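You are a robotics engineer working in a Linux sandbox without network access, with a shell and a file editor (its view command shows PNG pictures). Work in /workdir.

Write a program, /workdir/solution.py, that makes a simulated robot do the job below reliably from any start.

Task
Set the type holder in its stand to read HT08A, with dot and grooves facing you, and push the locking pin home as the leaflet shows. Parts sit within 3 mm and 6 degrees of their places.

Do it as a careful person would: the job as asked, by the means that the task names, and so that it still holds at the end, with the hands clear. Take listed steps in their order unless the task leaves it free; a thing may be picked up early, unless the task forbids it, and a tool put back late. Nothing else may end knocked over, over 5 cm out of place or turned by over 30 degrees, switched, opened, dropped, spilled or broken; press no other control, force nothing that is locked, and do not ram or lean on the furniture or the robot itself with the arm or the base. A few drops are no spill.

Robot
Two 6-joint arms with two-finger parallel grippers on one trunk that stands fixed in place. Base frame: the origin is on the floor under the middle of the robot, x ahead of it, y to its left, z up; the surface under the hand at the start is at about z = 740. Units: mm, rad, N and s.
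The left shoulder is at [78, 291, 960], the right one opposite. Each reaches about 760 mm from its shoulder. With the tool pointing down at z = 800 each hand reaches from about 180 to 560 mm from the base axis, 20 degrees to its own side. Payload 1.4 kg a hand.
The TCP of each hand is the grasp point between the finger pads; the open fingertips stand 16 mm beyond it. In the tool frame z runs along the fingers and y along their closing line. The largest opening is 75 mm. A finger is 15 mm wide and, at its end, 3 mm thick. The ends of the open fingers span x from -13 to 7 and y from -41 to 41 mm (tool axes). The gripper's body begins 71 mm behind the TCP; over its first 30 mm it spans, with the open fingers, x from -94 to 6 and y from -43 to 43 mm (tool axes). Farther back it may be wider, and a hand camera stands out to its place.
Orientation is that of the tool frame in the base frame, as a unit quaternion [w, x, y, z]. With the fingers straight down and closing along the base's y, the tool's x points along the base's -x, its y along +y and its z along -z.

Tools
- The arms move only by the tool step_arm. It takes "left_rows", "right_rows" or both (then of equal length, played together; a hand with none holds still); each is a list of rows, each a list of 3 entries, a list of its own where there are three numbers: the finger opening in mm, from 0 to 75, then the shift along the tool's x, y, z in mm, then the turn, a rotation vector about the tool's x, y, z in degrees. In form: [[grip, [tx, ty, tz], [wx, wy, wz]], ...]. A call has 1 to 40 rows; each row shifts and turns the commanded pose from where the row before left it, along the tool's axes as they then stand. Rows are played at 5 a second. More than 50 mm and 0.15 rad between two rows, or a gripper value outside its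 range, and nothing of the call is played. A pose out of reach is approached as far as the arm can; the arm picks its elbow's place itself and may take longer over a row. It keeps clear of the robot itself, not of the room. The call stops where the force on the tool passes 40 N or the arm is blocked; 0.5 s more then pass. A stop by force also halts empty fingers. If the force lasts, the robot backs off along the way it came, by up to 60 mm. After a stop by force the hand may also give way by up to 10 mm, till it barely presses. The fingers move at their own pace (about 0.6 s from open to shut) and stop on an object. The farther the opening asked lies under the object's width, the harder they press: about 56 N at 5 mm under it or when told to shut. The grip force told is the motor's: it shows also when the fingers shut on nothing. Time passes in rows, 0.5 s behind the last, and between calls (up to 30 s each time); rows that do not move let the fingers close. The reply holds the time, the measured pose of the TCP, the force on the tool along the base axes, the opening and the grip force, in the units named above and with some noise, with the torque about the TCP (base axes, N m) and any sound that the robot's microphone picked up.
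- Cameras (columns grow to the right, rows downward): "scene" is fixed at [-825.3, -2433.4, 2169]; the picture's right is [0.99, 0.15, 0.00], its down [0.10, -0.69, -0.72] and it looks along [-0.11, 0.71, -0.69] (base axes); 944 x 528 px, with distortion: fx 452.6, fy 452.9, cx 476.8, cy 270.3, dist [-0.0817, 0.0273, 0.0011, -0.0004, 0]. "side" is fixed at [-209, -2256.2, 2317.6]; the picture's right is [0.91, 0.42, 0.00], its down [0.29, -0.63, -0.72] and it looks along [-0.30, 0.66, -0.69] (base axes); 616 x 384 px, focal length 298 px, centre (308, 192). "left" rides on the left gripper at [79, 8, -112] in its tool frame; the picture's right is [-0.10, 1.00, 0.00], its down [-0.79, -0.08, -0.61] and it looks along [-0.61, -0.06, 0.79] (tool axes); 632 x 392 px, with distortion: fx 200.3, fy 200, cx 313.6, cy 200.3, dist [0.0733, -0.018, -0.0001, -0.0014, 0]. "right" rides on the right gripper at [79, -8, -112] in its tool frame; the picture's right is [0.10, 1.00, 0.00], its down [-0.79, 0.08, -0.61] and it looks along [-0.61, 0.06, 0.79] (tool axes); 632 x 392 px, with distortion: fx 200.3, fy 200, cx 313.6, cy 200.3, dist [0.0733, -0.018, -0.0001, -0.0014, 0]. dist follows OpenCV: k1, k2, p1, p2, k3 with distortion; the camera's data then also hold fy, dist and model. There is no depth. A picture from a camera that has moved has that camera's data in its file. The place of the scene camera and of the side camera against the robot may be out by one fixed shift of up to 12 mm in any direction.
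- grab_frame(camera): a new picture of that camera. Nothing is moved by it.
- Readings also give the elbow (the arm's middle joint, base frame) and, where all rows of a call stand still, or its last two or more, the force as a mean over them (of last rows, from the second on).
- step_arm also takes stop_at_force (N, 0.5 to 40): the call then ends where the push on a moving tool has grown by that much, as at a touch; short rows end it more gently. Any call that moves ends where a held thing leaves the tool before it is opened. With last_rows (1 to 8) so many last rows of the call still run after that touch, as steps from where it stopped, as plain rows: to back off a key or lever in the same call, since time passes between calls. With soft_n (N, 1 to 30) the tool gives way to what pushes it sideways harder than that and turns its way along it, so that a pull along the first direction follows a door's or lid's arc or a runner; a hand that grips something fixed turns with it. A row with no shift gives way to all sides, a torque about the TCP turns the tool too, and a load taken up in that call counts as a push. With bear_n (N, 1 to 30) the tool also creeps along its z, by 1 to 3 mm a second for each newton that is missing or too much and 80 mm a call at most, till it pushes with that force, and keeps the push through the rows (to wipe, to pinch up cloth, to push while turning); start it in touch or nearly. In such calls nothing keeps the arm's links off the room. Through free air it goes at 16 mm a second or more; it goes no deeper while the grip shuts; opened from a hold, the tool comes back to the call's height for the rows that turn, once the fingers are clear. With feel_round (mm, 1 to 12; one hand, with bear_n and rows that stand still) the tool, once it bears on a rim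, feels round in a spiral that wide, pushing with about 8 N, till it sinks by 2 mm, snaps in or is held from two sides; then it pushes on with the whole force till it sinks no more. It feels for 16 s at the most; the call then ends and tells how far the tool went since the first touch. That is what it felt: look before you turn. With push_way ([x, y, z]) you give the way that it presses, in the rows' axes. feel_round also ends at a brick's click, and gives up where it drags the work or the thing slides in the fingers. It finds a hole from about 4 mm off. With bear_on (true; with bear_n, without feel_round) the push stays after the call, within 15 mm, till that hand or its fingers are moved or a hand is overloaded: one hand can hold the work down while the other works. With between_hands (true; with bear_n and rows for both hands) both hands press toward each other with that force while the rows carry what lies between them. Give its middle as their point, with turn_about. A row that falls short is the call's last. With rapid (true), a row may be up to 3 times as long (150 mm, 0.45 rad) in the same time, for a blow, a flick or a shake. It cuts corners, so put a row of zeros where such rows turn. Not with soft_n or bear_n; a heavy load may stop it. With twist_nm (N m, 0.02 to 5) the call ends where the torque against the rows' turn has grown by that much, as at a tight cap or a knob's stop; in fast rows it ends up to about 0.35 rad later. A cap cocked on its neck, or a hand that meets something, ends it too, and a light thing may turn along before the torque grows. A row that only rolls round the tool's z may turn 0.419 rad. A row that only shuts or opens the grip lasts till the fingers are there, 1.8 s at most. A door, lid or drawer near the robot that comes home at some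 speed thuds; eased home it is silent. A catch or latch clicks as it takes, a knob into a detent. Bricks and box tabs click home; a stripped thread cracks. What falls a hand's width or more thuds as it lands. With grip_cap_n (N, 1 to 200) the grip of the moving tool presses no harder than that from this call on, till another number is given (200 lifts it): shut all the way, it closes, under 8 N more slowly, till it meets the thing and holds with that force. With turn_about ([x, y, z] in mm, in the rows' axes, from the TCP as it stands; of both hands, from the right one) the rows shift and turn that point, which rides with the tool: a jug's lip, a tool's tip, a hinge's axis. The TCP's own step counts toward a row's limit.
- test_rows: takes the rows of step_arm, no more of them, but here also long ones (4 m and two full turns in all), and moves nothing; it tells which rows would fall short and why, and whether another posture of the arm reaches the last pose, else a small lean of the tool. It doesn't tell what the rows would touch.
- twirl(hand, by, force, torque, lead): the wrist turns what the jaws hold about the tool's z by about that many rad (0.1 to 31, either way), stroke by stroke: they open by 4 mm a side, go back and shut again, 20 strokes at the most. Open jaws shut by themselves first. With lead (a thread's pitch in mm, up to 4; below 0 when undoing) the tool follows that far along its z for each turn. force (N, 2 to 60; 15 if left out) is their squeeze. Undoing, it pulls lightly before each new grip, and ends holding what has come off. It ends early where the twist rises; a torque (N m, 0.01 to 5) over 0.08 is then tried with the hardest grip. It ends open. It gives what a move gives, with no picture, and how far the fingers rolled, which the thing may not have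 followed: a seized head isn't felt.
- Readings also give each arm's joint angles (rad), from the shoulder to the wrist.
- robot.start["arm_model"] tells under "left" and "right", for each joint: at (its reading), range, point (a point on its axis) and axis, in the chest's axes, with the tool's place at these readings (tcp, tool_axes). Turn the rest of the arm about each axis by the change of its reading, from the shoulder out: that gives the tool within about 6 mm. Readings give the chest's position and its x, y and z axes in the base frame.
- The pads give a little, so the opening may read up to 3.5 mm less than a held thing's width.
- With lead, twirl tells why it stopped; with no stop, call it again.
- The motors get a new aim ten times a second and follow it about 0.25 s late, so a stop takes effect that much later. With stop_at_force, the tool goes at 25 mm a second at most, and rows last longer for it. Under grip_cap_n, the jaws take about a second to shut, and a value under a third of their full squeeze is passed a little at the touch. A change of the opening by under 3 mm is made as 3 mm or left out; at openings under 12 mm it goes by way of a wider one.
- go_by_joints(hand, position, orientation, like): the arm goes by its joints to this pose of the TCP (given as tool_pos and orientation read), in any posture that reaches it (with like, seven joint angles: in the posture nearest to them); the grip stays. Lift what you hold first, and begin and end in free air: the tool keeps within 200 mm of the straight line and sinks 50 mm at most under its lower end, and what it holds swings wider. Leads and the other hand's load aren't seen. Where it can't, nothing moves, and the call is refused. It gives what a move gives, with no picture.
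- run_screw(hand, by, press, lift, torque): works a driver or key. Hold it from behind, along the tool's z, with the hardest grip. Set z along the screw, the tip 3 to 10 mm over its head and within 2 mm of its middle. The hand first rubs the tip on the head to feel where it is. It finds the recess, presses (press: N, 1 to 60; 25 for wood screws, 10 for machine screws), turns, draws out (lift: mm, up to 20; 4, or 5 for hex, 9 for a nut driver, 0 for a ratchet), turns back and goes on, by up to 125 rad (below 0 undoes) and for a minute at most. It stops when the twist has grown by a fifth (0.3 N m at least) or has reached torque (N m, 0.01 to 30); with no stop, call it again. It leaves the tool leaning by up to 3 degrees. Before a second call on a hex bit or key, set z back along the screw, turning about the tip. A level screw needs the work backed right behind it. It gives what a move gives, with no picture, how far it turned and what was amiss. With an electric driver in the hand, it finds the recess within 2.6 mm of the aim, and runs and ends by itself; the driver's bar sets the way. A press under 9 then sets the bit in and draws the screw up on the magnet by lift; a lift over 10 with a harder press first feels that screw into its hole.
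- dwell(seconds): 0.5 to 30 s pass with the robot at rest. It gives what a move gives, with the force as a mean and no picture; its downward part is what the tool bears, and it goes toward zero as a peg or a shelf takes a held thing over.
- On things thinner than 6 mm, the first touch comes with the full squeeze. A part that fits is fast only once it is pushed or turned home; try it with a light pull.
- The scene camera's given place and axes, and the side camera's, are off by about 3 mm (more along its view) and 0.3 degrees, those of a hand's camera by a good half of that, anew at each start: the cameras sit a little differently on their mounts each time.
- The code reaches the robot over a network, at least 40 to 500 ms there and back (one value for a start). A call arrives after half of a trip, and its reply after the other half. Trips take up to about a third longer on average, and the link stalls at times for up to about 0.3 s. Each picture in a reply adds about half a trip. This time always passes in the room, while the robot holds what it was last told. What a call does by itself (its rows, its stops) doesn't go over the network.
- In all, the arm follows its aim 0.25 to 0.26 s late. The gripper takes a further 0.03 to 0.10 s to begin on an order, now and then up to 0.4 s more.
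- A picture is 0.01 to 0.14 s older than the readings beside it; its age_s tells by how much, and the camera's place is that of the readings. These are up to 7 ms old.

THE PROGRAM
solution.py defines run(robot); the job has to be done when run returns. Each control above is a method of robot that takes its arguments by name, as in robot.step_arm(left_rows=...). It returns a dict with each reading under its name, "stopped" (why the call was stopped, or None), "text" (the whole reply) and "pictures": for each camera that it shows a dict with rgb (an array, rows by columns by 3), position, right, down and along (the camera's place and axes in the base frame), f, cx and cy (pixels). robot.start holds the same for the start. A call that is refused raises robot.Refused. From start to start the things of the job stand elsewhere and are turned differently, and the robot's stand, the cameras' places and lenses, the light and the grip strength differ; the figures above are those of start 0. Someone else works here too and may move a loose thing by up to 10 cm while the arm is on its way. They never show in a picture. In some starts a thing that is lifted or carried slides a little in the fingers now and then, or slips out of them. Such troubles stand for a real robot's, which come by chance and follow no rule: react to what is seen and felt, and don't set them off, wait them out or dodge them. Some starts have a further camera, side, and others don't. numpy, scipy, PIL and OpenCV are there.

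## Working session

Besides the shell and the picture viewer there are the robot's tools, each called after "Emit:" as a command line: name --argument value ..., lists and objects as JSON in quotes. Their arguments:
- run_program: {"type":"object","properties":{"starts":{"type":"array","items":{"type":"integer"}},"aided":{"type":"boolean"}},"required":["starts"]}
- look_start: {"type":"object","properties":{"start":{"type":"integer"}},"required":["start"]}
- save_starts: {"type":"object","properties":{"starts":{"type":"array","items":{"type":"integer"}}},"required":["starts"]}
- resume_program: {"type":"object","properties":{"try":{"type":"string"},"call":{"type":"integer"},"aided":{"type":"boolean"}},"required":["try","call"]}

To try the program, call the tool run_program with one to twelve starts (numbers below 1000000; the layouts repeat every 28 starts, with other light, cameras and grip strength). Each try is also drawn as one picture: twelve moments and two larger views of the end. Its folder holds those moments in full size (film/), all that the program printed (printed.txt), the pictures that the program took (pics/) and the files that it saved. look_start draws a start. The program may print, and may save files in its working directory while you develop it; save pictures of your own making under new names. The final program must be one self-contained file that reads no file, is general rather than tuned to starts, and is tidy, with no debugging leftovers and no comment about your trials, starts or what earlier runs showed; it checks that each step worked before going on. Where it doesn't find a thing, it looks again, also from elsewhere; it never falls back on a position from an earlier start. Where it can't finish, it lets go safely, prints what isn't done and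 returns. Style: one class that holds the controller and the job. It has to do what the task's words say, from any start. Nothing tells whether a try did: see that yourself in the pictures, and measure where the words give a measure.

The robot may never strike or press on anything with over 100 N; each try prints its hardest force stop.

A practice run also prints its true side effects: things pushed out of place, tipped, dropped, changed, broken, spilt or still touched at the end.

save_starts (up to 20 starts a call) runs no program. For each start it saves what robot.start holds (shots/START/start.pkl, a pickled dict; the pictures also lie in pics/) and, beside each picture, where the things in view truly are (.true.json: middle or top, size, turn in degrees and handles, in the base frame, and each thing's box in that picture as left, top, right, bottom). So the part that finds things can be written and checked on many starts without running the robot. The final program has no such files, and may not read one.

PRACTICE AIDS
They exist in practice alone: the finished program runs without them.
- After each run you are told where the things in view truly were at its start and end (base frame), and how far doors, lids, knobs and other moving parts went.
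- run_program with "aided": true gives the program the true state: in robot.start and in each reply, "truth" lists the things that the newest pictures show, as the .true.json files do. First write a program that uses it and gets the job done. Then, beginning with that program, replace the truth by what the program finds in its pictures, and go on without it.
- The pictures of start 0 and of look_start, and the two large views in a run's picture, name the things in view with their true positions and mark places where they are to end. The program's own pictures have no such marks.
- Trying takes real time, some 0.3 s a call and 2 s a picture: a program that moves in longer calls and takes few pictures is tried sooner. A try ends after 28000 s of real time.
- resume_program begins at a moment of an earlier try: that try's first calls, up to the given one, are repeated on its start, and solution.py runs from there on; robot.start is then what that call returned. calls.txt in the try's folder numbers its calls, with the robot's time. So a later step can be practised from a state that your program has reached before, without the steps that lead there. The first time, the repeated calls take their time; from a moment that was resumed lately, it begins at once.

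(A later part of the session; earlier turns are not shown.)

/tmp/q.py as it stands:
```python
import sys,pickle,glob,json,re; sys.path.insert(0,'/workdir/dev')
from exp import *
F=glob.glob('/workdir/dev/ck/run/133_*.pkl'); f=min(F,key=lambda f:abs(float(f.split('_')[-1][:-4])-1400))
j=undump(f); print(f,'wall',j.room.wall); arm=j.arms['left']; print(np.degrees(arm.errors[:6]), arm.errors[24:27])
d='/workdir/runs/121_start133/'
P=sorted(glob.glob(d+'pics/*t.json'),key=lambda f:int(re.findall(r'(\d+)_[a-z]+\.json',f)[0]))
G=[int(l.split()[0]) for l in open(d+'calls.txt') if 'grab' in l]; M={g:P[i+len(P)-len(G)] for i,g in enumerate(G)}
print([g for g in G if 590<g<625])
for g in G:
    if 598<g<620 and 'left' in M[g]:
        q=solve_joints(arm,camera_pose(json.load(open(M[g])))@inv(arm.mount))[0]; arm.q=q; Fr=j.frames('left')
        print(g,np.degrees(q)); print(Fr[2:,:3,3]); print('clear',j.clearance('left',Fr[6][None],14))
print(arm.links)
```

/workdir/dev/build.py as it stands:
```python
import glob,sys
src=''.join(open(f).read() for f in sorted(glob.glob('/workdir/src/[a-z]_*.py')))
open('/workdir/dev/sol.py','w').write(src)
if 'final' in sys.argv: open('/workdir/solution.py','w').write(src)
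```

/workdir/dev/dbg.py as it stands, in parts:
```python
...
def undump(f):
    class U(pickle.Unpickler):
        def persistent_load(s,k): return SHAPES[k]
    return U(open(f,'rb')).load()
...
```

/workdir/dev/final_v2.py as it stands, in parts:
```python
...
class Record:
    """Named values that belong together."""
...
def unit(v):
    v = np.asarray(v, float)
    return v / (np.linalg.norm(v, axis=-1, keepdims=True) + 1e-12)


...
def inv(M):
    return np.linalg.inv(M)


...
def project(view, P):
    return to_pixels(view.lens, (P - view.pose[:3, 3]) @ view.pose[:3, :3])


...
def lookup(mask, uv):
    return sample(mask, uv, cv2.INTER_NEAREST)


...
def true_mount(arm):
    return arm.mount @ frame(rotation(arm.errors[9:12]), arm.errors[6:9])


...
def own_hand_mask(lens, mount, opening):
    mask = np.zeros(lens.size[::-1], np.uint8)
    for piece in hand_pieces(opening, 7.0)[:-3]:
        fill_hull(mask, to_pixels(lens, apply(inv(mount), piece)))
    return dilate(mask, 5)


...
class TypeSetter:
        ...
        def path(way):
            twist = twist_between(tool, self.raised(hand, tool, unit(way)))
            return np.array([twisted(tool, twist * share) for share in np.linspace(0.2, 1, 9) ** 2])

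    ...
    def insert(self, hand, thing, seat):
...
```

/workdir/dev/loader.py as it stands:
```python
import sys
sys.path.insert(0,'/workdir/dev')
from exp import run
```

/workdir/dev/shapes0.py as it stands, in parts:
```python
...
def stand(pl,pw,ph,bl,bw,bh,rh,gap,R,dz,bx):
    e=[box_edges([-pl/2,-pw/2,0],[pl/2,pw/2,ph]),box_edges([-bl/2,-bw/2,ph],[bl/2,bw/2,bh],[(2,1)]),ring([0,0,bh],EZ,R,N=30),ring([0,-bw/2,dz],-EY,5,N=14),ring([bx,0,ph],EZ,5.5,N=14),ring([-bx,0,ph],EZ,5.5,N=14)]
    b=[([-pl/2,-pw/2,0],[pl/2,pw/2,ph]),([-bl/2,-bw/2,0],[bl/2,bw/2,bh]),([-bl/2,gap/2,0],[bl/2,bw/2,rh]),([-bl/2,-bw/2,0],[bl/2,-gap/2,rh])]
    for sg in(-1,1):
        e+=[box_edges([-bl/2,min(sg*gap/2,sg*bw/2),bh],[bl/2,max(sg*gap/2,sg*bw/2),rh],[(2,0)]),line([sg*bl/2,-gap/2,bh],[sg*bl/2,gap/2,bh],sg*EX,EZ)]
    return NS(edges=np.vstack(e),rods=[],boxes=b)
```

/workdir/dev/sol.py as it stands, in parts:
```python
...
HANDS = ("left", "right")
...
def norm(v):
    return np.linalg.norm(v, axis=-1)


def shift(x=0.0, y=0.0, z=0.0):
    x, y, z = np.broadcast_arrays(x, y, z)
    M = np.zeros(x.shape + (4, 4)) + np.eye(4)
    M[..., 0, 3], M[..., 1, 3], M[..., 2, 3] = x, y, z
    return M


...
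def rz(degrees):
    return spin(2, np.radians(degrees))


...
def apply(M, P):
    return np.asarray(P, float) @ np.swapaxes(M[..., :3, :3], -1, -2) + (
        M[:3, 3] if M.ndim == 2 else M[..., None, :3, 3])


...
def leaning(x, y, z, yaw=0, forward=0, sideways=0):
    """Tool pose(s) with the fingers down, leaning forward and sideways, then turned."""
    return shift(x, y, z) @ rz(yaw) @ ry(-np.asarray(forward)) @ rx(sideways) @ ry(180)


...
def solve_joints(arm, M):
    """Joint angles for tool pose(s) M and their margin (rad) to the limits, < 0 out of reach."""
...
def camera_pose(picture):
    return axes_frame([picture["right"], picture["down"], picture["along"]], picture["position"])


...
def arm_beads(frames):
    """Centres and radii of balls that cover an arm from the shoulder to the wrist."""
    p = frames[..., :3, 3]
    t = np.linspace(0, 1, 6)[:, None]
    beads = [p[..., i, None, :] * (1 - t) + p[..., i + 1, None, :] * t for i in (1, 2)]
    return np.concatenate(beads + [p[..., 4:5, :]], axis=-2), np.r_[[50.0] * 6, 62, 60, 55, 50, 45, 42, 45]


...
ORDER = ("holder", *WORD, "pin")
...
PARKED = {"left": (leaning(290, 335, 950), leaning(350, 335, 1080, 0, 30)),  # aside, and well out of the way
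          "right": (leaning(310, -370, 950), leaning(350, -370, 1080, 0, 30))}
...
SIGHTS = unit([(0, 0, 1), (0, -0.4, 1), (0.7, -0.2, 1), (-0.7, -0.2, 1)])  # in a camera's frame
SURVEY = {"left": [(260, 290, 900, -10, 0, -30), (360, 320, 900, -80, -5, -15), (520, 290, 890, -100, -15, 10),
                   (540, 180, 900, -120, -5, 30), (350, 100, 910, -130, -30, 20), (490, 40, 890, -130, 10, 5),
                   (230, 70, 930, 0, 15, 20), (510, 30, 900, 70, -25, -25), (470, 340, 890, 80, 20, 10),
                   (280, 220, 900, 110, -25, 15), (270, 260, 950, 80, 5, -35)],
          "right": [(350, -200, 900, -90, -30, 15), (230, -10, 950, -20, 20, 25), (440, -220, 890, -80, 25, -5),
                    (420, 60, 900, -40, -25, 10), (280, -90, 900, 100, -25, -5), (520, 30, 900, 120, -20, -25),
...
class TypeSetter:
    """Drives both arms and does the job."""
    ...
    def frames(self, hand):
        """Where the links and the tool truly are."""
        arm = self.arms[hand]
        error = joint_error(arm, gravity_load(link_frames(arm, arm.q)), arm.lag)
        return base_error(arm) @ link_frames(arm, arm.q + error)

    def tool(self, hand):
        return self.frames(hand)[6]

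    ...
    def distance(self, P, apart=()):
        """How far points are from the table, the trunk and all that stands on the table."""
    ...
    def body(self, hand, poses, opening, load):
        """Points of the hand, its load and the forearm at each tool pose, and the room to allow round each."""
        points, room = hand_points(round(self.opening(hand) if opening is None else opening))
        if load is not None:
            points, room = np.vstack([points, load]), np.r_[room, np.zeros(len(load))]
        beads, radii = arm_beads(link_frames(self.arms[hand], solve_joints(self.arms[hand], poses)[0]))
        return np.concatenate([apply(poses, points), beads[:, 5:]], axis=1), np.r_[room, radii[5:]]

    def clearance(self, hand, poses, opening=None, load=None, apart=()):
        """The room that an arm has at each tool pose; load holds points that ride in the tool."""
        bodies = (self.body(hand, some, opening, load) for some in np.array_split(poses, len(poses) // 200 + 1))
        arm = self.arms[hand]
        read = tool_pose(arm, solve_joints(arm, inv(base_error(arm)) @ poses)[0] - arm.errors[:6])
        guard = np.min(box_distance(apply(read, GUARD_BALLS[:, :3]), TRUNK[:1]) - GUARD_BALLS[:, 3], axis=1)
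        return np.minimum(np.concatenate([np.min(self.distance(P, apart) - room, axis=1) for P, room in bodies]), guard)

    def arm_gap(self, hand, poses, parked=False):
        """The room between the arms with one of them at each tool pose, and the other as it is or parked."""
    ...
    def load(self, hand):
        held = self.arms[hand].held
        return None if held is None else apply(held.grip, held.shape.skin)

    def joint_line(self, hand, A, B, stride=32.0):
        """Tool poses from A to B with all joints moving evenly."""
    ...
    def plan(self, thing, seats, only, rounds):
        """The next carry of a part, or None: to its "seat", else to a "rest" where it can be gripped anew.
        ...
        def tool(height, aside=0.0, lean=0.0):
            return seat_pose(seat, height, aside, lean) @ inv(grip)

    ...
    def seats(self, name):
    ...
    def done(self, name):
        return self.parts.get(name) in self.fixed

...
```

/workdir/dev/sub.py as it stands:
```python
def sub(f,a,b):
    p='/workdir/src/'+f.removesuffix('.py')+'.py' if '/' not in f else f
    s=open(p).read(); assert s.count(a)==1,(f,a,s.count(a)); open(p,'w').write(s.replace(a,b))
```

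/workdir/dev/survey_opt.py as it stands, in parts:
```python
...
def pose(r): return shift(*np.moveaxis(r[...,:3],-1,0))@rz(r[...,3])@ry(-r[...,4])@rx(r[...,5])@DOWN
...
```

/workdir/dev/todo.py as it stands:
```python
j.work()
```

```bash
cd /workdir && cat >> /tmp/q.py <<'EOF'
R=j.arms['right']; R.q=solve_joints(R,camera_pose(json.load(open(M[608])))@inv(R.mount))[0]; print('right',np.degrees(R.q)); print(j.frames('right')[2:,:3,3])
j.reply['right_width']=75; j.reply['left_width']=13
T=j.tool('left')
for dz in (0,-10,-22,-27):
    P=shift(z=dz)@T; print(dz,'gap',j.arm_gap('left',[P]),'clear',j.clearance('left',P[None],14,apart=[j.parts['A']]), np.degrees(solve_joints(arm,P)[0]))
ims=[cv2.imread(M[g][:-4]+'png') for g in (606,608)]
cv2.imwrite('/workdir/pics/m.png',np.hstack(ims))
EOF
python3 /tmp/q.py | tail -11
```

```text
 [ 44.04   0.04 166.3 ]]
right [ 53.18  17.62 107.59  32.05 -15.36  57.86]
[[ 115.06 -220.66 1208.95]
 [ 238.74  -56.23 1063.06]
 [ 254.79  -36.2   993.6 ]
 [ 254.79  -36.2   993.6 ]
 [ 211.3    32.31  842.01]]
0 gap [88.35] clear [22.38] [-16.65  50.72  89.35  86.2  -20.54  19.19]
-10 gap [89.03] clear [14.88] [-16.65  52.4   89.08  84.78 -20.54  19.19]
-22 gap [91.08] clear [4.75] [-16.65  54.46  88.65  83.16 -20.54  19.19]
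-27 gap [92.31] clear [-0.25] [-16.65  55.34  88.43  82.51 -20.54  19.19]
```

View /workdir/pics/m.png

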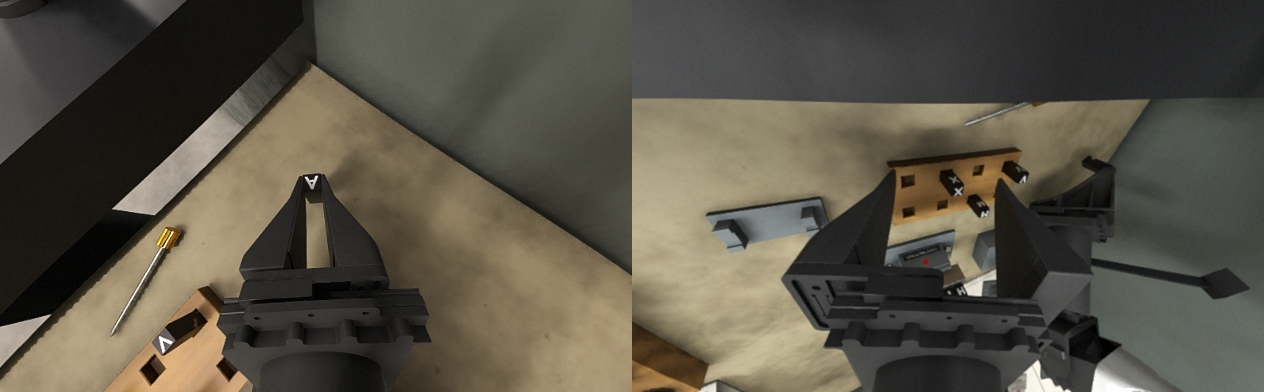

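```bash
cd /workdir && cat >> /tmp/q.py <<'EOF'
print('----'); print(T)
for dz in (-22,):
    P,room=j.body('left',(shift(z=dz)@T)[None],13,None); P=P[0]; L=apply(inv(shift(z=dz)@T),P)
    for lo,hi in ((-30,20),(-67,-30),(-102,-67),(-146,-102),(-210,-146),(-900,-210)):
        m=(L[:,2]>lo)&(L[:,2]<=hi); d=j.distance(P[m].copy(),[j.parts['A']]); k=(d-room[m]).argmin(); print(lo,hi,'d %.1f room %.1f'%(d[k],room[m][k]),P[m][k],L[m][k],'lowest %.1f'%P[m][:,2].min())
for t in j.things: print(t.name,t.shape is HOLDER_BLOCK,t.pose[:3,3])
EOF
python3 /tmp/q.py | sed -n '/----/,$p'; python3 - <<'EOF'
import cv2
im=cv2.imread('/workdir/pics/m.png')[100:392,632+330:]
cv2.imwrite('/workdir/pics/m1.png',cv2.convertScaleAbs(cv2.resize(im,None,fx=2.6,fy=2.6,interpolation=cv2.INTER_CUBIC),alpha=1.8))
EOF
ls runs/*/log.pkl | wc -l; grep -l "leant" runs/*/log.pkl runs/*/printed.txt runs/*/prints.txt 2>/dev/null | head
```

```text
----
[[ -0.46   0.7   -0.55 267.73]
 [  0.46   0.71   0.53 312.96]
 [  0.76  -0.01  -0.65 808.47]
 [  0.     0.     0.     1.  ]]
-30 20 d 30.0 room 3.0 [313.37 293.85 766.96] [-44.5  18.5 -22.5] lowest 767.0
-67 -30 d 10.3 room 5.6 [362.74 263.37 747.34] [-96.   31.5 -53. ] lowest 747.1
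-102 -67 d 16.8 room 7.0 [397.33 247.3  779.07] [ -95.   44. -101.] lowest 757.7
-146 -102 d 29.2 room 7.0 [396.92 236.8  804.81] [ -80.   36. -123.] lowest 804.8
-210 -146 d 60.4 room 7.0 [389.51 138.19 857.  ] [ -82.  -40. -205.] lowest 830.4
-900 -210 d 174.7 room 42.0 [430.14 189.29 911.67] [ -35.51   24.47 -235.56] lowest 911.7
None False [408.75  47.71 739.9 ]
None False [277.9   97.2  738.13]
holder False [408.93  47.48 815.79]
None True [437.82 198.1  738.84]
pin False [175.76 183.22 746.71]
T False [409.11  64.57 817.78]
M False [301.05 120.68 766.51]
V False [254.55 166.56 766.68]
X False [255.34  74.4  765.88]
0 False [408.92  47.43 817.83]
H False [409.25  81.83 818.15]
8 False [408.74  30.11 818.1 ]
A False [320. 300. 747.]
21
runs/119_start105/printed.txt
runs/121_start133/prints.txt
```

View /workdir/pics/m1.png

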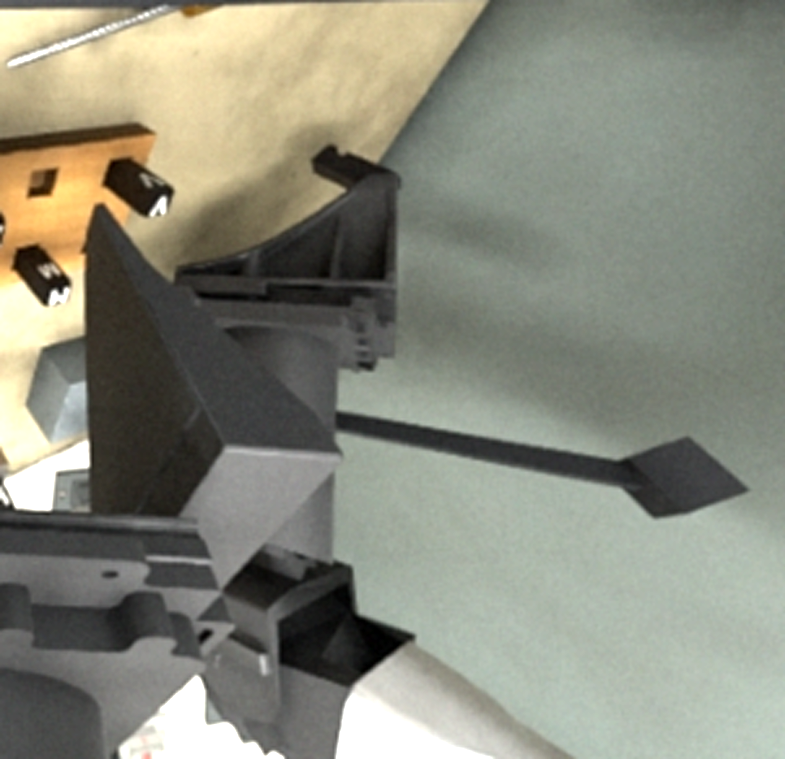

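```bash
cd /workdir && cat > solution.py <<'EOF'
import numpy as np
from scipy.spatial.transform import Rotation
def run(robot):
    r = robot.start
    def go(d, tag):
        nonlocal r
        w, x, y, z = r['left_orientation']; R = Rotation.from_quat([x, y, z, w]).as_matrix()
        n = int(np.linalg.norm(d) / 8) + 1; Z = [0, 0, 0]
        r = robot.step_arm(left_rows=[[0, (R.T @ np.array(d, float) / n).round(2).tolist(), Z]] * n + [[0, Z, Z]] * 2)
        print(tag, r['left_tool_pos'], r['left_ft_force'][2], [l[-12:] for l in r['text'].split('\n') if 'leant' in l])
    print(r['left_tool_pos'], r['left_orientation'])
    for k in range(3): go([0, 0, -2], 'here')
    go([0, 0, 20], 'up'); go([-15, 45, 0], 'aside'); go([0, 0, -14], 'down')
    for k in range(6): go([0, 0, -2], 'there')
EOF
```

```text
(no output)
```

Emit:
resume_program --try "121_start133" --call 609

```text
start 133: the program ran to its end; ended at 1480 s after 12 calls; force stops 0; side effects: type a is still touched; type holder block is still touched; picture: runs/122_start133/film.png
truly, at the start (base frame, mm): type holder middle [469.0, 91.0, 773.0], turned -108.0 degrees; figure eight type middle [244.0, -30.0, 761.0], turned 129.0 degrees; letter a type middle [401.0, 105.0, 769.0], turned -122.0 degrees; letter h type middle [188.0, 67.0, 761.0], turned 175.0 degrees; figure zero type middle [317.0, 291.0, 761.0], turned 89.0 degrees; letter t type middle [476.0, 294.0, 761.0], turned -64.0 degrees; locking pin middle [198.0, 152.0, 745.0], turned 106.0 degrees; letter x type middle [267.0, 77.0, 767.0], turned -90.0 degrees; letter v type middle [267.0, 169.0, 767.0], turned -90.0 degrees; letter m type middle [313.0, 123.0, 767.0], turned -90.0 degrees; pin rest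 middle [300.0, -95.0, 752.0], turned -90.0 degrees; type block middle [290.0, 100.0, 748.0], turned -90.0 degrees; holder block middle [450.0, 200.0, 759.0], turned -90.0 degrees; medium collet middle [265.0, -265.0, 760.0], turned -90.0 degrees; chuck body middle [355.0, -268.0, 779.0], turned -90.0 degrees; chuck body middle [425.0, -268.0, 779.0], turned -90.0 degrees
truly, at the end (base frame, mm): type holder middle [420.0, 50.0, 784.0], turned -90.0 degrees; figure eight type middle [420.0, 33.0, 818.0], turned -90.0 degrees; letter a type middle [256.0, 366.0, 763.0], turned -136.0 degrees; letter h type middle [420.0, 84.0, 818.0], turned -90.0 degrees; figure zero type middle [420.0, 50.0, 818.0], turned -91.0 degrees; letter t type middle [419.0, 67.0, 818.0], turned -90.0 degrees; locking pin middle [198.0, 152.0, 745.0], turned 106.0 degrees; letter x type middle [267.0, 77.0, 767.0], turned -90.0 degrees; type block middle [290.0, 100.0, 748.0], turned -90.0 degrees; letter m type middle [313.0, 123.0, 767.0], turned -90.0 degrees; letter v type middle [266.0, 169.0, 767.0], turned -90.0 degrees; pin rest middle [300.0, -95.0, 752.0], turned -90.0 degrees; holder block middle [450.0, 200.0, 759.0], turned -90.0 degrees; medium collet middle [265.0, -265.0, 760.0], turned -90.0 degrees; chuck body middle [355.0, -268.0, 779.0], turned -90.0 degrees; chuck body middle [425.0, -268.0, 779.0], turned -90.0 degrees
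[278.9, 311.1, 782.1] [-0.37, 0.394, 0.825, 0.164]
here [278.8, 311.1, 781.8] 2.3 ['g, up to 5 N']
here [278.7, 311.1, 781.8] 5.0 [', up to 10 N']
here [278.5, 311.1, 782.0] 5.8 [', up to 15 N']
up [280.7, 310.5, 790.8] -2.9 [', up to 15 N']
aside [261.2, 354.4, 796.2] -3.0 []
down [262.4, 355.7, 782.9] 0.8 []
there [262.5, 356.2, 782.3] 3.2 []
there [262.3, 357.0, 782.2] 3.5 []
there [262.2, 357.4, 782.0] 4.6 []
there [262.1, 357.6, 781.7] 5.7 [', up to 11 N']
there [262.1, 357.5, 782.3] 7.5 [', up to 19 N']
there [261.9, 357.4, 782.5] 9.2 [', up to 25 N']
```

```bash
cd /workdir && cp dev/final_v2.py solution.py && cat > /tmp/w.py <<'EOF'
import sys,pickle,glob,json,re; sys.path.insert(0,'/workdir/dev')
from exp import *
out=[]
for run,st in (('121_start133',133),('121_start105',105)):
    F=glob.glob(f'/workdir/dev/ck/run/{st}_*.pkl'); j=undump(F[0])
    d=f'/workdir/runs/{run}/'
    P=sorted(glob.glob(d+'pics/*t.json'),key=lambda f:int(re.findall(r'(\d+)_[a-z]+\.json',f)[0]))
    G=[int(l.split()[0]) for l in open(d+'calls.txt') if 'grab' in l]; M={g:P[i+len(P)-len(G)] for i,g in enumerate(G)}
    ends=[int(m) for m in re.findall(r'\[(\d+) t\d+\]   grip',open(d+'log.txt').read())]
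    for e in ends:
        gs=[g for g in G if e-6<=g<=e][-2:]
        if len(gs)<2: continue
        h=[('left' if 'left' in M[g].split('/')[-1] else 'right') for g in gs]
        if h[0]==h[1]: continue
        for g,k in zip(gs,h): a=j.arms[k]; a.q=solve_joints(a,camera_pose(json.load(open(M[g])))@inv(a.mount))[0]
        Fr=j.frames(h[0]); v=Record(lens=j.arms[h[1]].lens,pose=j.tool(h[1])@true_mount(j.arms[h[1]]))
        W=Fr[4][:3,3]; x4=Fr[3][:3,0]; uv=project(v,np.array([W,W-100*x4]))
        mask=own_hand_mask(v.lens,true_mount(j.arms[h[1]]),75)
        if np.all((uv>15)&(uv<np.array(v.lens.size)-15)) and not lookup(mask,uv).any():
            out.append((abs(unit(v.pose[:3,3]-W)@x4),M[gs[1]],v,Fr))
out.sort(key=lambda o:o[0]); print(len(out),[round(o[0],2) for o in out][:10])
ims=[]
for _,f,v,Fr in out[:4]:
    im=cv2.convertScaleAbs(cv2.imread(f[:-4]+'png'),alpha=1.5); W=Fr[4][:3,3]; x4=Fr[3][:3,0]; c=project(v,(W-30*x4)[None])[0]
    A=np.array([[3,0,300-3*c[0]],[0,3,220-3*c[1]]]); im=cv2.warpAffine(im,A,(600,440),flags=cv2.INTER_CUBIC)
    for p,col in [(W-dd*x4,(0,255,255)) for dd in (0,25,50,75,100)]+[(Fr[3][:3,3],(0,0,255)),(apply(Fr[6],[-44,0,-101]),(0,255,0))]:
        u=project(v,p[None])[0]; cv2.circle(im,tuple((A@np.r_[u,1]).astype(int).tolist()),3,col,-1)
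    ims.append(im)
while len(ims)<4: ims.append(0*ims[0])
cv2.imwrite('/workdir/pics/m.png',np.vstack([np.hstack(ims[:2]),np.hstack(ims[2:])]))
EOF
python3 /tmp/w.py
```

```text
1 [np.float64(0.84)]
```

View /workdir/pics/m.png

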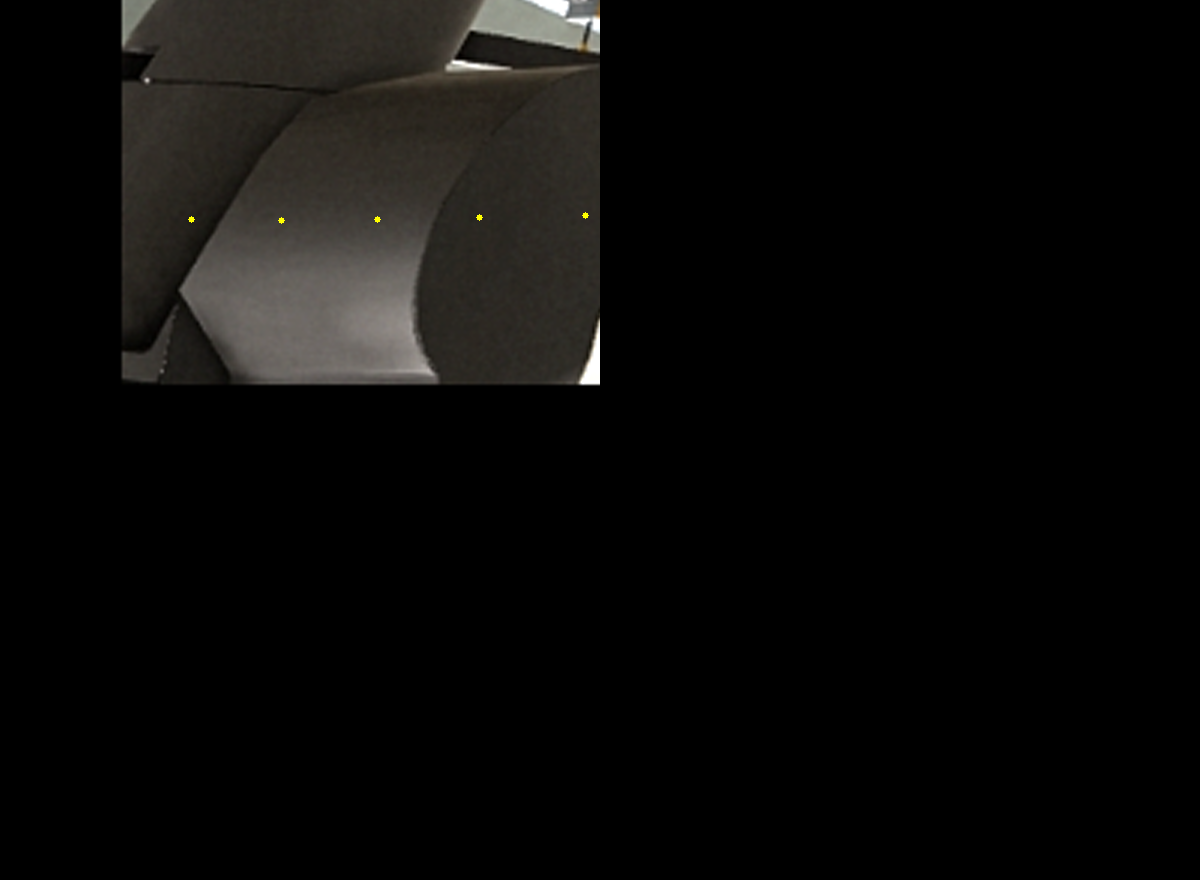

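```bash
cd /workdir && cp dev/sol.py /tmp/sol_old.py && python3 - <<'EOF'
import sys; sys.path.insert(0,'dev')
from sub import sub
sub('src/c_hand.py','''    """Centres and radii of balls that cover an arm from the shoulder to the wrist."""
''','''    """Centres and radii of balls that cover an arm from the shoulder to the wrist and its jutting motor."""
''')
sub('src/c_hand.py','''    return np.concatenate(beads + [p[..., 4:5, :]], axis=-2), np.r_[[50.0] * 6, 62, 60, 55, 50, 45, 42, 45]
''','''    wrist = apply(frames[..., 4, :, :], [(0, 0, 0), (-60, 0, 0)])
    return np.concatenate(beads + [wrist], axis=-2), np.r_[[50.0] * 6, 62, 60, 55, 50, 45, 42, 45, 40]
''')
EOF
python3 dev/build.py; cat > /tmp/s.py <<'EOF'
import sys,pickle,glob; sys.path.insert(0,'/workdir/dev')
from exp import *
st=pickle.load(open('/workdir/shots/0/start.pkl','rb'))
class R: start=st
j=TypeSetter(R)
def top(poses):
    P,room=j.body('left',np.array(poses),75,None); return (P[...,1]+room*(room>10)).max(axis=1)
for turn in (0,20,-20): print(turn,top([leaning(*p)@rz(turn) for p in SURVEY['left']]).round())
print('parked',top(PARKED['left']).round())
S=[PARKED['left'][0]]+[leaning(*p) for p in SURVEY['left']]+[PARKED['left'][0]]
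print('ways',[int(top(j.joint_line('left',A,B,10)).max()) for A,B in zip(S,S[1:])])
W=[]
for s in range(54,82):
    F=sorted(glob.glob(f'/workdir/dev/ck/run/{s}_*.pkl'))
    if F: k=undump(F[0]); W.append((int(k.room.wall),int(k.stand.pose[1,3])))
print(sorted(W))
EOF
python3 /tmp/s.py
```

```text
0 [424. 421. 370. 321. 306. 238. 276. 303. 417. 396. 368.]
20 [430. 421. 366. 325. 316. 248. 264. 300. 427. 392. 376.]
-20 [436. 418. 369. 318. 299. 229. 289. 305. 421. 396. 367.]
parked [398. 398.]
ways [424, 442, 419, 367, 318, 299, 276, 303, 416, 414, 394, 402]
[(420, 38), (420, 42), (420, 42), (420, 42), (424, 42), (424, 43), (424, 44), (424, 46), (428, 47), (428, 48), (428, 48), (428, 50), (432, 52), (436, 56), (436, 57), (436, 57), (442, 67), (468, 94), (468, 96), (468, 97), (468, 97), (472, 98), (472, 99), (476, 104), (480, 107), (484, 115), (492, 149), (496, 145)]
```

```bash
cd /workdir && python3 - <<'EOF'
import sys; sys.path.insert(0,'dev')
from sub import sub
sub('src/m_ctrl.py','(260, 290, 900, -10, 0, -30), (360, 320, 900, -80, -5, -15)','(260, 260, 900, -10, 0, -30), (360, 295, 900, -80, -5, -15)')
sub('src/m_ctrl.py','(470, 340, 890, 80, 20, 10)','(470, 320, 890, 80, 20, 10)')
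EOF
python3 dev/build.py; cat >> /tmp/s.py <<'EOF'
for h in HANDS:
    P=np.array([leaning(*p) for p in SURVEY[h]]); print(h,j.clearance(h,P,75).round(),solve_joints(j.arms[h],P)[1])
EOF
sed -i 's/range(54,82)/range(0)/' /tmp/s.py; python3 /tmp/s.py
cat > /tmp/cmp.py <<'EOF'
import sys,glob,re; sys.path.insert(0,'/workdir/dev')
from exp import *
import sol
new=sol.arm_beads
def old(f):
    b,r=new(f); return b[...,:-1,:],r[:-1]
part=int(sys.argv[1]); n=same=0
for s in list(range(54,82))[part::2]:
    for f in sorted(glob.glob(f'/workdir/dev/ck/run/{s}_*.pkl'),key=lambda f:float(f.split('_')[-1][:-4]))[::2]:
        j=undump(f); j.room.__dict__.setdefault('front',j.stand.pose[0,3]-250)
        name=next((x for x in ORDER if not j.done(x)),None); T=j.parts.get(name)
        if T is None or not T.sure or any(a.held for a in j.arms.values()): continue
        c=[]
        for fn in (old,new):
            sol.arm_beads=fn; p=TypeSetter.plan(j,T,j.seats(name),None,0); c.append(round(float(p.cost),1) if p else None)
        n+=1
        if c[0]==c[1] or None not in c and abs(c[0]-c[1])<1: same+=1
        else: print(f.split('/')[-1],name,c,flush=True)
print(n,same)
EOF
(OMP_NUM_THREADS=1 timeout 560 python3 /tmp/cmp.py 0 > /tmp/c0.txt 2>&1 & OMP_NUM_THREADS=1 timeout 560 python3 /tmp/cmp.py 1 > /tmp/c1.txt 2>&1; wait); cat /tmp/c0.txt /tmp/c1.txt | tr '\n' ';'
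```

```text
0 [394. 396. 370. 321. 306. 238. 276. 303. 397. 396. 368.]
20 [400. 396. 366. 325. 316. 248. 264. 300. 407. 392. 376.]
-20 [406. 393. 369. 318. 299. 229. 289. 305. 401. 396. 367.]
parked [398. 398.]
ways [395, 414, 395, 367, 318, 299, 276, 303, 396, 395, 394, 402]
[]
left [23. 40. 32. 31. 44. 36. 66. 34. 32. 39. 26.] [0.47 0.21 0.48 0.27 0.6  0.22 0.21 0.3  0.19 0.4  0.46]
right [39. 84. 35. 42. 45. 34. 36. 52. 30.] [0.42 0.82 0.25 0.21 0.27 0.41 0.27 0.2  0.44]
```

```bash
cd /workdir && cp dev/loader.py solution.py
```

```text
(no output)
```

Emit:
run_program --starts '[106,107,108,109]' --aided false

```text
start 106: the program ran to its end; ended at 854 s after 431 calls; force stops 0; side effects: none; picture: runs/123_start106/film.png
truly, at the start (base frame, mm): type holder middle [620.0, -70.0, 773.0], turned 158.0 degrees; figure eight type middle [351.0, 26.0, 761.0], turned -129.0 degrees; letter a type middle [534.0, 254.0, 761.0], turned 73.0 degrees; letter h type middle [522.0, 191.0, 761.0], turned 168.0 degrees; figure zero type middle [370.0, 234.0, 761.0], turned 74.0 degrees; letter t type middle [337.0, -76.0, 761.0], turned -41.0 degrees; locking pin middle [426.0, -77.0, 745.0], turned -96.0 degrees; large collet middle [415.0, -395.0, 760.0], turned -90.0 degrees; knurled nut middle [420.0, -475.0, 752.0], turned -90.0 degrees; small collet middle [415.0, -330.0, 760.0], turned -90.0 degrees; letter v type middle [417.0, 169.0, 767.0], turned -90.0 degrees; letter x type middle [417.0, 77.0, 767.0], turned -90.0 degrees; medium collet middle [415.0, -265.0, 760.0], turned -90.0 degrees; letter m type middle [463.0, 123.0, 767.0], turned -90.0 degrees; type block middle [440.0, 100.0, 748.0], turned -90.0 degrees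; chuck body middle [505.0, -268.0, 779.0], turned -90.0 degrees
truly, at the end (base frame, mm): type holder middle [570.0, 51.0, 784.0], turned -90.0 degrees; figure eight type middle [570.0, 34.0, 818.0], turned -90.0 degrees; letter a type middle [570.0, 17.0, 818.0], turned -90.0 degrees; letter h type middle [570.0, 84.0, 818.0], turned -90.0 degrees; figure zero type middle [570.0, 51.0, 818.0], turned -90.0 degrees; letter t type middle [570.0, 68.0, 818.0], turned -91.0 degrees; locking pin middle [563.0, 39.0, 805.0], turned -90.0 degrees; large collet middle [415.0, -395.0, 760.0], turned -90.0 degrees; small collet middle [415.0, -330.0, 760.0], turned -90.0 degrees; medium collet middle [415.0, -265.0, 760.0], turned -90.0 degrees; knurled nut middle [420.0, -475.0, 752.0], turned -90.0 degrees; chuck body middle [505.0, -268.0, 779.0], turned -90.0 degrees; letter v type middle [417.0, 169.0, 767.0], turned -90.0 degrees; chuck body middle [575.0, -268.0, 779.0], turned -90.0 degrees; letter m type middle [463.0, 123.0, 767.0], turned -90.0 degrees; chuck block middle [575.0, -268.0, 755.0], turned -90.0 degrees

start 107: the program ran to its end; ended at 1014 s after 465 calls; force stops 0; side effects: none; picture: runs/123_start107/film.png
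truly, at the start (base frame, mm): type holder middle [598.0, 356.0, 773.0], turned 170.0 degrees; figure eight type middle [463.0, 122.0, 761.0], turned 172.0 degrees; letter a type middle [312.0, 71.0, 761.0], turned 23.0 degrees; letter h type middle [615.0, 90.0, 761.0], turned -10.0 degrees; figure zero type middle [298.0, 179.0, 761.0], turned 77.0 degrees; letter t type middle [414.0, 263.0, 761.0], turned -168.0 degrees; locking pin middle [543.0, -118.0, 745.0], turned 38.0 degrees; letter v type middle [367.0, 219.0, 767.0], turned -90.0 degrees; letter m type middle [413.0, 173.0, 767.0], turned -90.0 degrees; letter x type middle [367.0, 127.0, 767.0], turned -90.0 degrees; type block middle [390.0, 150.0, 748.0], turned -90.0 degrees; medium collet middle [365.0, -215.0, 760.0], turned -90.0 degrees; pin rest middle [488.0, -51.0, 752.0], turned -92.0 degrees; chuck body middle [455.0, -218.0, 779.0], turned -90.0 degrees; holder block middle [550.0, 250.0, 759.0], turned -90.0 degrees; small collet middle [365.0, -280.0, 760.0], turned -90.0 degrees
truly, at the end (base frame, mm): type holder middle [520.0, 100.0, 784.0], turned -90.0 degrees; figure eight type middle [520.0, 84.0, 818.0], turned -90.0 degrees; letter a type middle [520.0, 67.0, 818.0], turned -90.0 degrees; letter h type middle [520.0, 134.0, 818.0], turned -90.0 degrees; figure zero type middle [520.0, 100.0, 818.0], turned -90.0 degrees; letter t type middle [520.0, 118.0, 818.0], turned -91.0 degrees; locking pin middle [513.0, 89.0, 805.0], turned -91.0 degrees; large collet middle [365.0, -345.0, 760.0], turned -90.0 degrees; knurled nut middle [370.0, -425.0, 752.0], turned -90.0 degrees; small collet middle [365.0, -280.0, 760.0], turned -90.0 degrees; letter v type middle [367.0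, 219.0, 767.0], turned -90.0 degrees; medium collet middle [365.0, -215.0, 760.0], turned -90.0 degrees; letter m type middle [413.0, 173.0, 767.0], turned -90.0 degrees; chuck body middle [455.0, -218.0, 779.0], turned -90.0 degrees; letter x type middle [367.0, 127.0, 767.0], turned -90.0 degrees; type block middle [390.0, 150.0, 748.0], turned -90.0 degrees

start 108: the program ran to its end; ended at 883 s after 438 calls; force stops 0; side effects: none; picture: runs/123_start108/film.png
truly, at the start (base frame, mm): type holder middle [514.0, -94.0, 773.0], turned 146.0 degrees; figure eight type middle [268.0, -2.0, 761.0], turned -42.0 degrees; letter a type middle [551.0, 8.0, 761.0], turned 168.0 degrees; letter h type middle [346.0, 215.0, 761.0], turned -5.0 degrees; figure zero type middle [264.0, 41.0, 761.0], turned -124.0 degrees; letter t type middle [420.0, 153.0, 761.0], turned -73.0 degrees; locking pin middle [307.0, -90.0, 745.0], turned -177.0 degrees; letter x type middle [317.0, 77.0, 767.0], turned -90.0 degrees; letter m type middle [363.0, 123.0, 767.0], turned -90.0 degrees; letter v type middle [317.0, 169.0, 767.0], turned -90.0 degrees; type block middle [340.0, 100.0, 748.0], turned -90.0 degrees; pin rest middle [383.0, -92.0, 752.0], turned -102.0 degrees; medium collet middle [315.0, -265.0, 760.0], turned -90.0 degrees; chuck body middle [405.0, -268.0, 779.0], turned -90.0 degrees; chuck body middle [475.0, -268.0, 779.0], turned -90.0 degrees; small collet middle [315.0, -330.0, 760.0], turned -90.0 degrees
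truly, at the end (base frame, mm): type holder middle [470.0, 51.0, 784.0], turned -91.0 degrees; figure eight type middle [469.0, 34.0, 818.0], turned -91.0 degrees; letter a type middle [469.0, 17.0, 818.0], turned -91.0 degrees; letter h type middle [470.0, 85.0, 818.0], turned -91.0 degrees; figure zero type middle [470.0, 51.0, 818.0], turned -91.0 degrees; letter t type middle [470.0, 68.0, 818.0], turned -91.0 degrees; locking pin middle [463.0, 40.0, 805.0], turned -91.0 degrees; large collet middle [315.0, -395.0, 760.0], turned -90.0 degrees; small collet middle [315.0, -330.0, 760.0], turned -90.0 degrees; medium collet middle [315.0, -265.0, 760.0], turned -90.0 degrees; chuck body middle [405.0, -268.0, 779.0], turned -90.0 degrees; knurled nut middle [320.0, -475.0, 752.0], turned -90.0 degrees; letter v type middle [317.0, 169.0, 767.0], turned -90.0 degrees; chuck body middle [475.0, -268.0, 779.0], turned -90.0 degrees; chuck block middle [475.0, -268.0, 755.0], turned -90.0 degrees; letter m type middle [363.0, 123.0, 767.0], turned -90.0 degrees

start 109: the program ran to its end; ended at 1114 s after 576 calls; force stops 0; side effects: none; picture: runs/123_start109/film.png
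truly, at the start (base frame, mm): type holder middle [547.0, 189.0, 769.0], turned 179.0 degrees; figure eight type middle [359.0, 352.0, 761.0], turned -166.0 degrees; letter a type middle [311.0, 263.0, 761.0], turned 17.0 degrees; letter h type middle [359.0, 306.0, 761.0], turned -90.0 degrees; figure zero type middle [295.0, 95.0, 761.0], turned -153.0 degrees; letter t type middle [486.0, 82.0, 769.0], turned 25.0 degrees; locking pin middle [544.0, -36.0, 745.0], turned -154.0 degrees; letter v type middle [367.0, 219.0, 767.0], turned -90.0 degrees; letter m type middle [413.0, 173.0, 767.0], turned -90.0 degrees; letter x type middle [367.0, 127.0, 767.0], turned -90.0 degrees; type block middle [390.0, 150.0, 748.0], turned -90.0 degrees; pin rest middle [400.0, -45.0, 752.0], turned -90.0 degrees; holder block middle [550.0, 252.0, 759.0], turned -90.0 degrees; medium collet middle [365.0, -215.0, 760.0], turned -90.0 degrees; chuck body middle [455.0, -218.0, 779.0], turned -90.0 degrees; small collet middle [365.0, -280.0, 760.0], turned -90.0 degrees
truly, at the end (base frame, mm): type holder middle [520.0, 100.0, 784.0], turned -90.0 degrees; figure eight type middle [519.0, 84.0, 818.0], turned -90.0 degrees; letter a type middle [520.0, 66.0, 818.0], turned -90.0 degrees; letter h type middle [520.0, 135.0, 818.0], turned -90.0 degrees; figure zero type middle [520.0, 100.0, 818.0], turned -90.0 degrees; letter t type middle [520.0, 118.0, 818.0], turned -90.0 degrees; locking pin middle [512.0, 89.0, 805.0], turned -90.0 degrees; large collet middle [365.0, -345.0, 760.0], turned -90.0 degrees; small collet middle [365.0, -280.0, 760.0], turned -90.0 degrees; knurled nut middle [370.0, -425.0, 752.0], turned -90.0 degrees; letter v type middle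 [367.0, 219.0, 767.0], turned -90.0 degrees; medium collet middle [365.0, -215.0, 760.0], turned -90.0 degrees; chuck body middle [455.0, -218.0, 779.0], turned -90.0 degrees; letter m type middle [413.0, 173.0, 767.0], turned -90.0 degrees; letter x type middle [367.0, 127.0, 767.0], turned -90.0 degrees; type block middle [390.0, 150.0, 748.0], turned -90.0 degrees
```

```bash
cd /workdir && ./E 106 107 108 109 | cut -c1-600
```

```text
106: 1 The holder reads HT08A and is locked.;3 no free way back for the right arm;1 the pin is not in the grip;1 the right arm stopped short: the held thing left the tool; the command; 0 exc
107: 1 The holder reads HT08A and is locked.;1 the pin is not in the grip;1 the right arm stopped short: the held thing left the tool; the command; 0 exc
108: 1 The holder reads HT08A and is locked.;1 the pin is not in the grip;1 the right arm stopped short: the held thing left the tool; the command; 0 exc
109: 1 The holder reads HT08A and is locked.;2 the left arm stopped short: the held thing left the tool; the commande;1 the type 8 is not in the grip;1 the type H is not in the grip;1 the type H is not where it was; 0 exc
```

```bash
cd /workdir && ls && ls dev && ./L 106 '!!|plan|free way' 123 | head -60
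```

```text
E
L
S
dev
mont.py
pics
runs
shots
solution.py
src
start0
summ.py
__pycache__
ba0.py
base.py
bench.py
bench_types.py
build.py
cal.py
ck
dbg.py
drops.py
ed.py
ed2.py
edge.py
endpics.py
err11.pkl
exp.py
final_v1.py
final_v2.py
gr.py
ins.py
kin.py
leads.py
lint.py
loader.py
mem.py
par11.pkl
plot.py
rect.py
shapes0.py
shots.py
show.py
sol.py
sub.py
survey_opt.py
t5.py
t6.py
t7.py
t8.py
tmp1.py
tmp2.py
tmp3.py
tmp4.py
tmp5.py
todo.py
trunk.pkl
vis0.py
xb.py
xi.py
runs/123_start106
[62 t111] plan holder right c10.1 o43 [15.  -0.  -9.5] x[ 0.6 -0.  -0.8] z[-0.8  0.  -0.6] low [-0.0 -9.0 -0.0]
[98 t207] plan H left c4.9 o30 [ 0.  0. 11.] x[-0.  -0.9 -0.3] z[ 0.   0.3 -0.9] low [7.0 -7.0 0.0]
[136 t280] plan T left c8.4 o30 [ 0.  0. 11.] x[-0.8  0.  -0.6] z[ 0.6  0.  -0.8] low [7.0 -7.0 0.0]
[172 t347] plan 0 left c7.7 o30 [ 0.  0. 18.] x[ 0.9 -0.   0.3] z[ 0.3 -0.  -0.9] low [7.0 -7.0 0.0]
[211 t421] plan 8 right c10.8 o30 [ 3. -0. 11.] x[ 0.6 -0.  -0.8] z[-0.8  0.  -0.6] low [7.0 -7.0 0.0]
[248 t494] plan A left c9.1 o30 [ 0.  0. 18.] x[ 0.9 -0.   0.5] z[ 0.5 -0.  -0.9] low [7.0 -7.0 0.0]
[271 t544] !! no free way back for the right arm
[272 t549] plan A left c6.6 oinf [ 0.21  0.3  16.  ] x[0.9 0.  0.5] z[ 0.5  0.  -0.9] low [7.0 -7.0 0.0]
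[282 t572] !! no free way back for the right arm
[283 t577] plan A left c12.6 oinf [ 0.22  0.26 16.25] x[0.9 0.  0.5] z[ 0.5  0.  -0.9] low [7.0 -7.0 0.0]
[293 t600] !! no free way back for the right arm
[294 t605] plan A left c21.6 oinf [ 0.71 -0.54 22.57] x[0.9 0.  0.4] z[ 0.4  0.  -0.9] low [7.0 -7.0 0.0]
[324 t664] plan pin right c24.5 o30 [12. -0.  4.] x[ 0.9 -0.  -0.3] z[-0.3  0.  -0.9] rest [ 511.53 -128.47  747.66] [   0.    -2.9 -135. ]
[343 t698] !! the right arm stopped short: stopped in row 8 (right hand): the held thing left the tool; the commanded pose is now the measured one
[347 t704]   !! renew True [-0.0 0.0 0.1 -0.0 0.0 -0.0]
[359 t725] plan pin right c13.4 o30 [12.   -1.37  3.76] x[ 0.9  0.1 -0.3] z[-0.3  0.3 -0.9] low [0.0 0.0 0.0]
```

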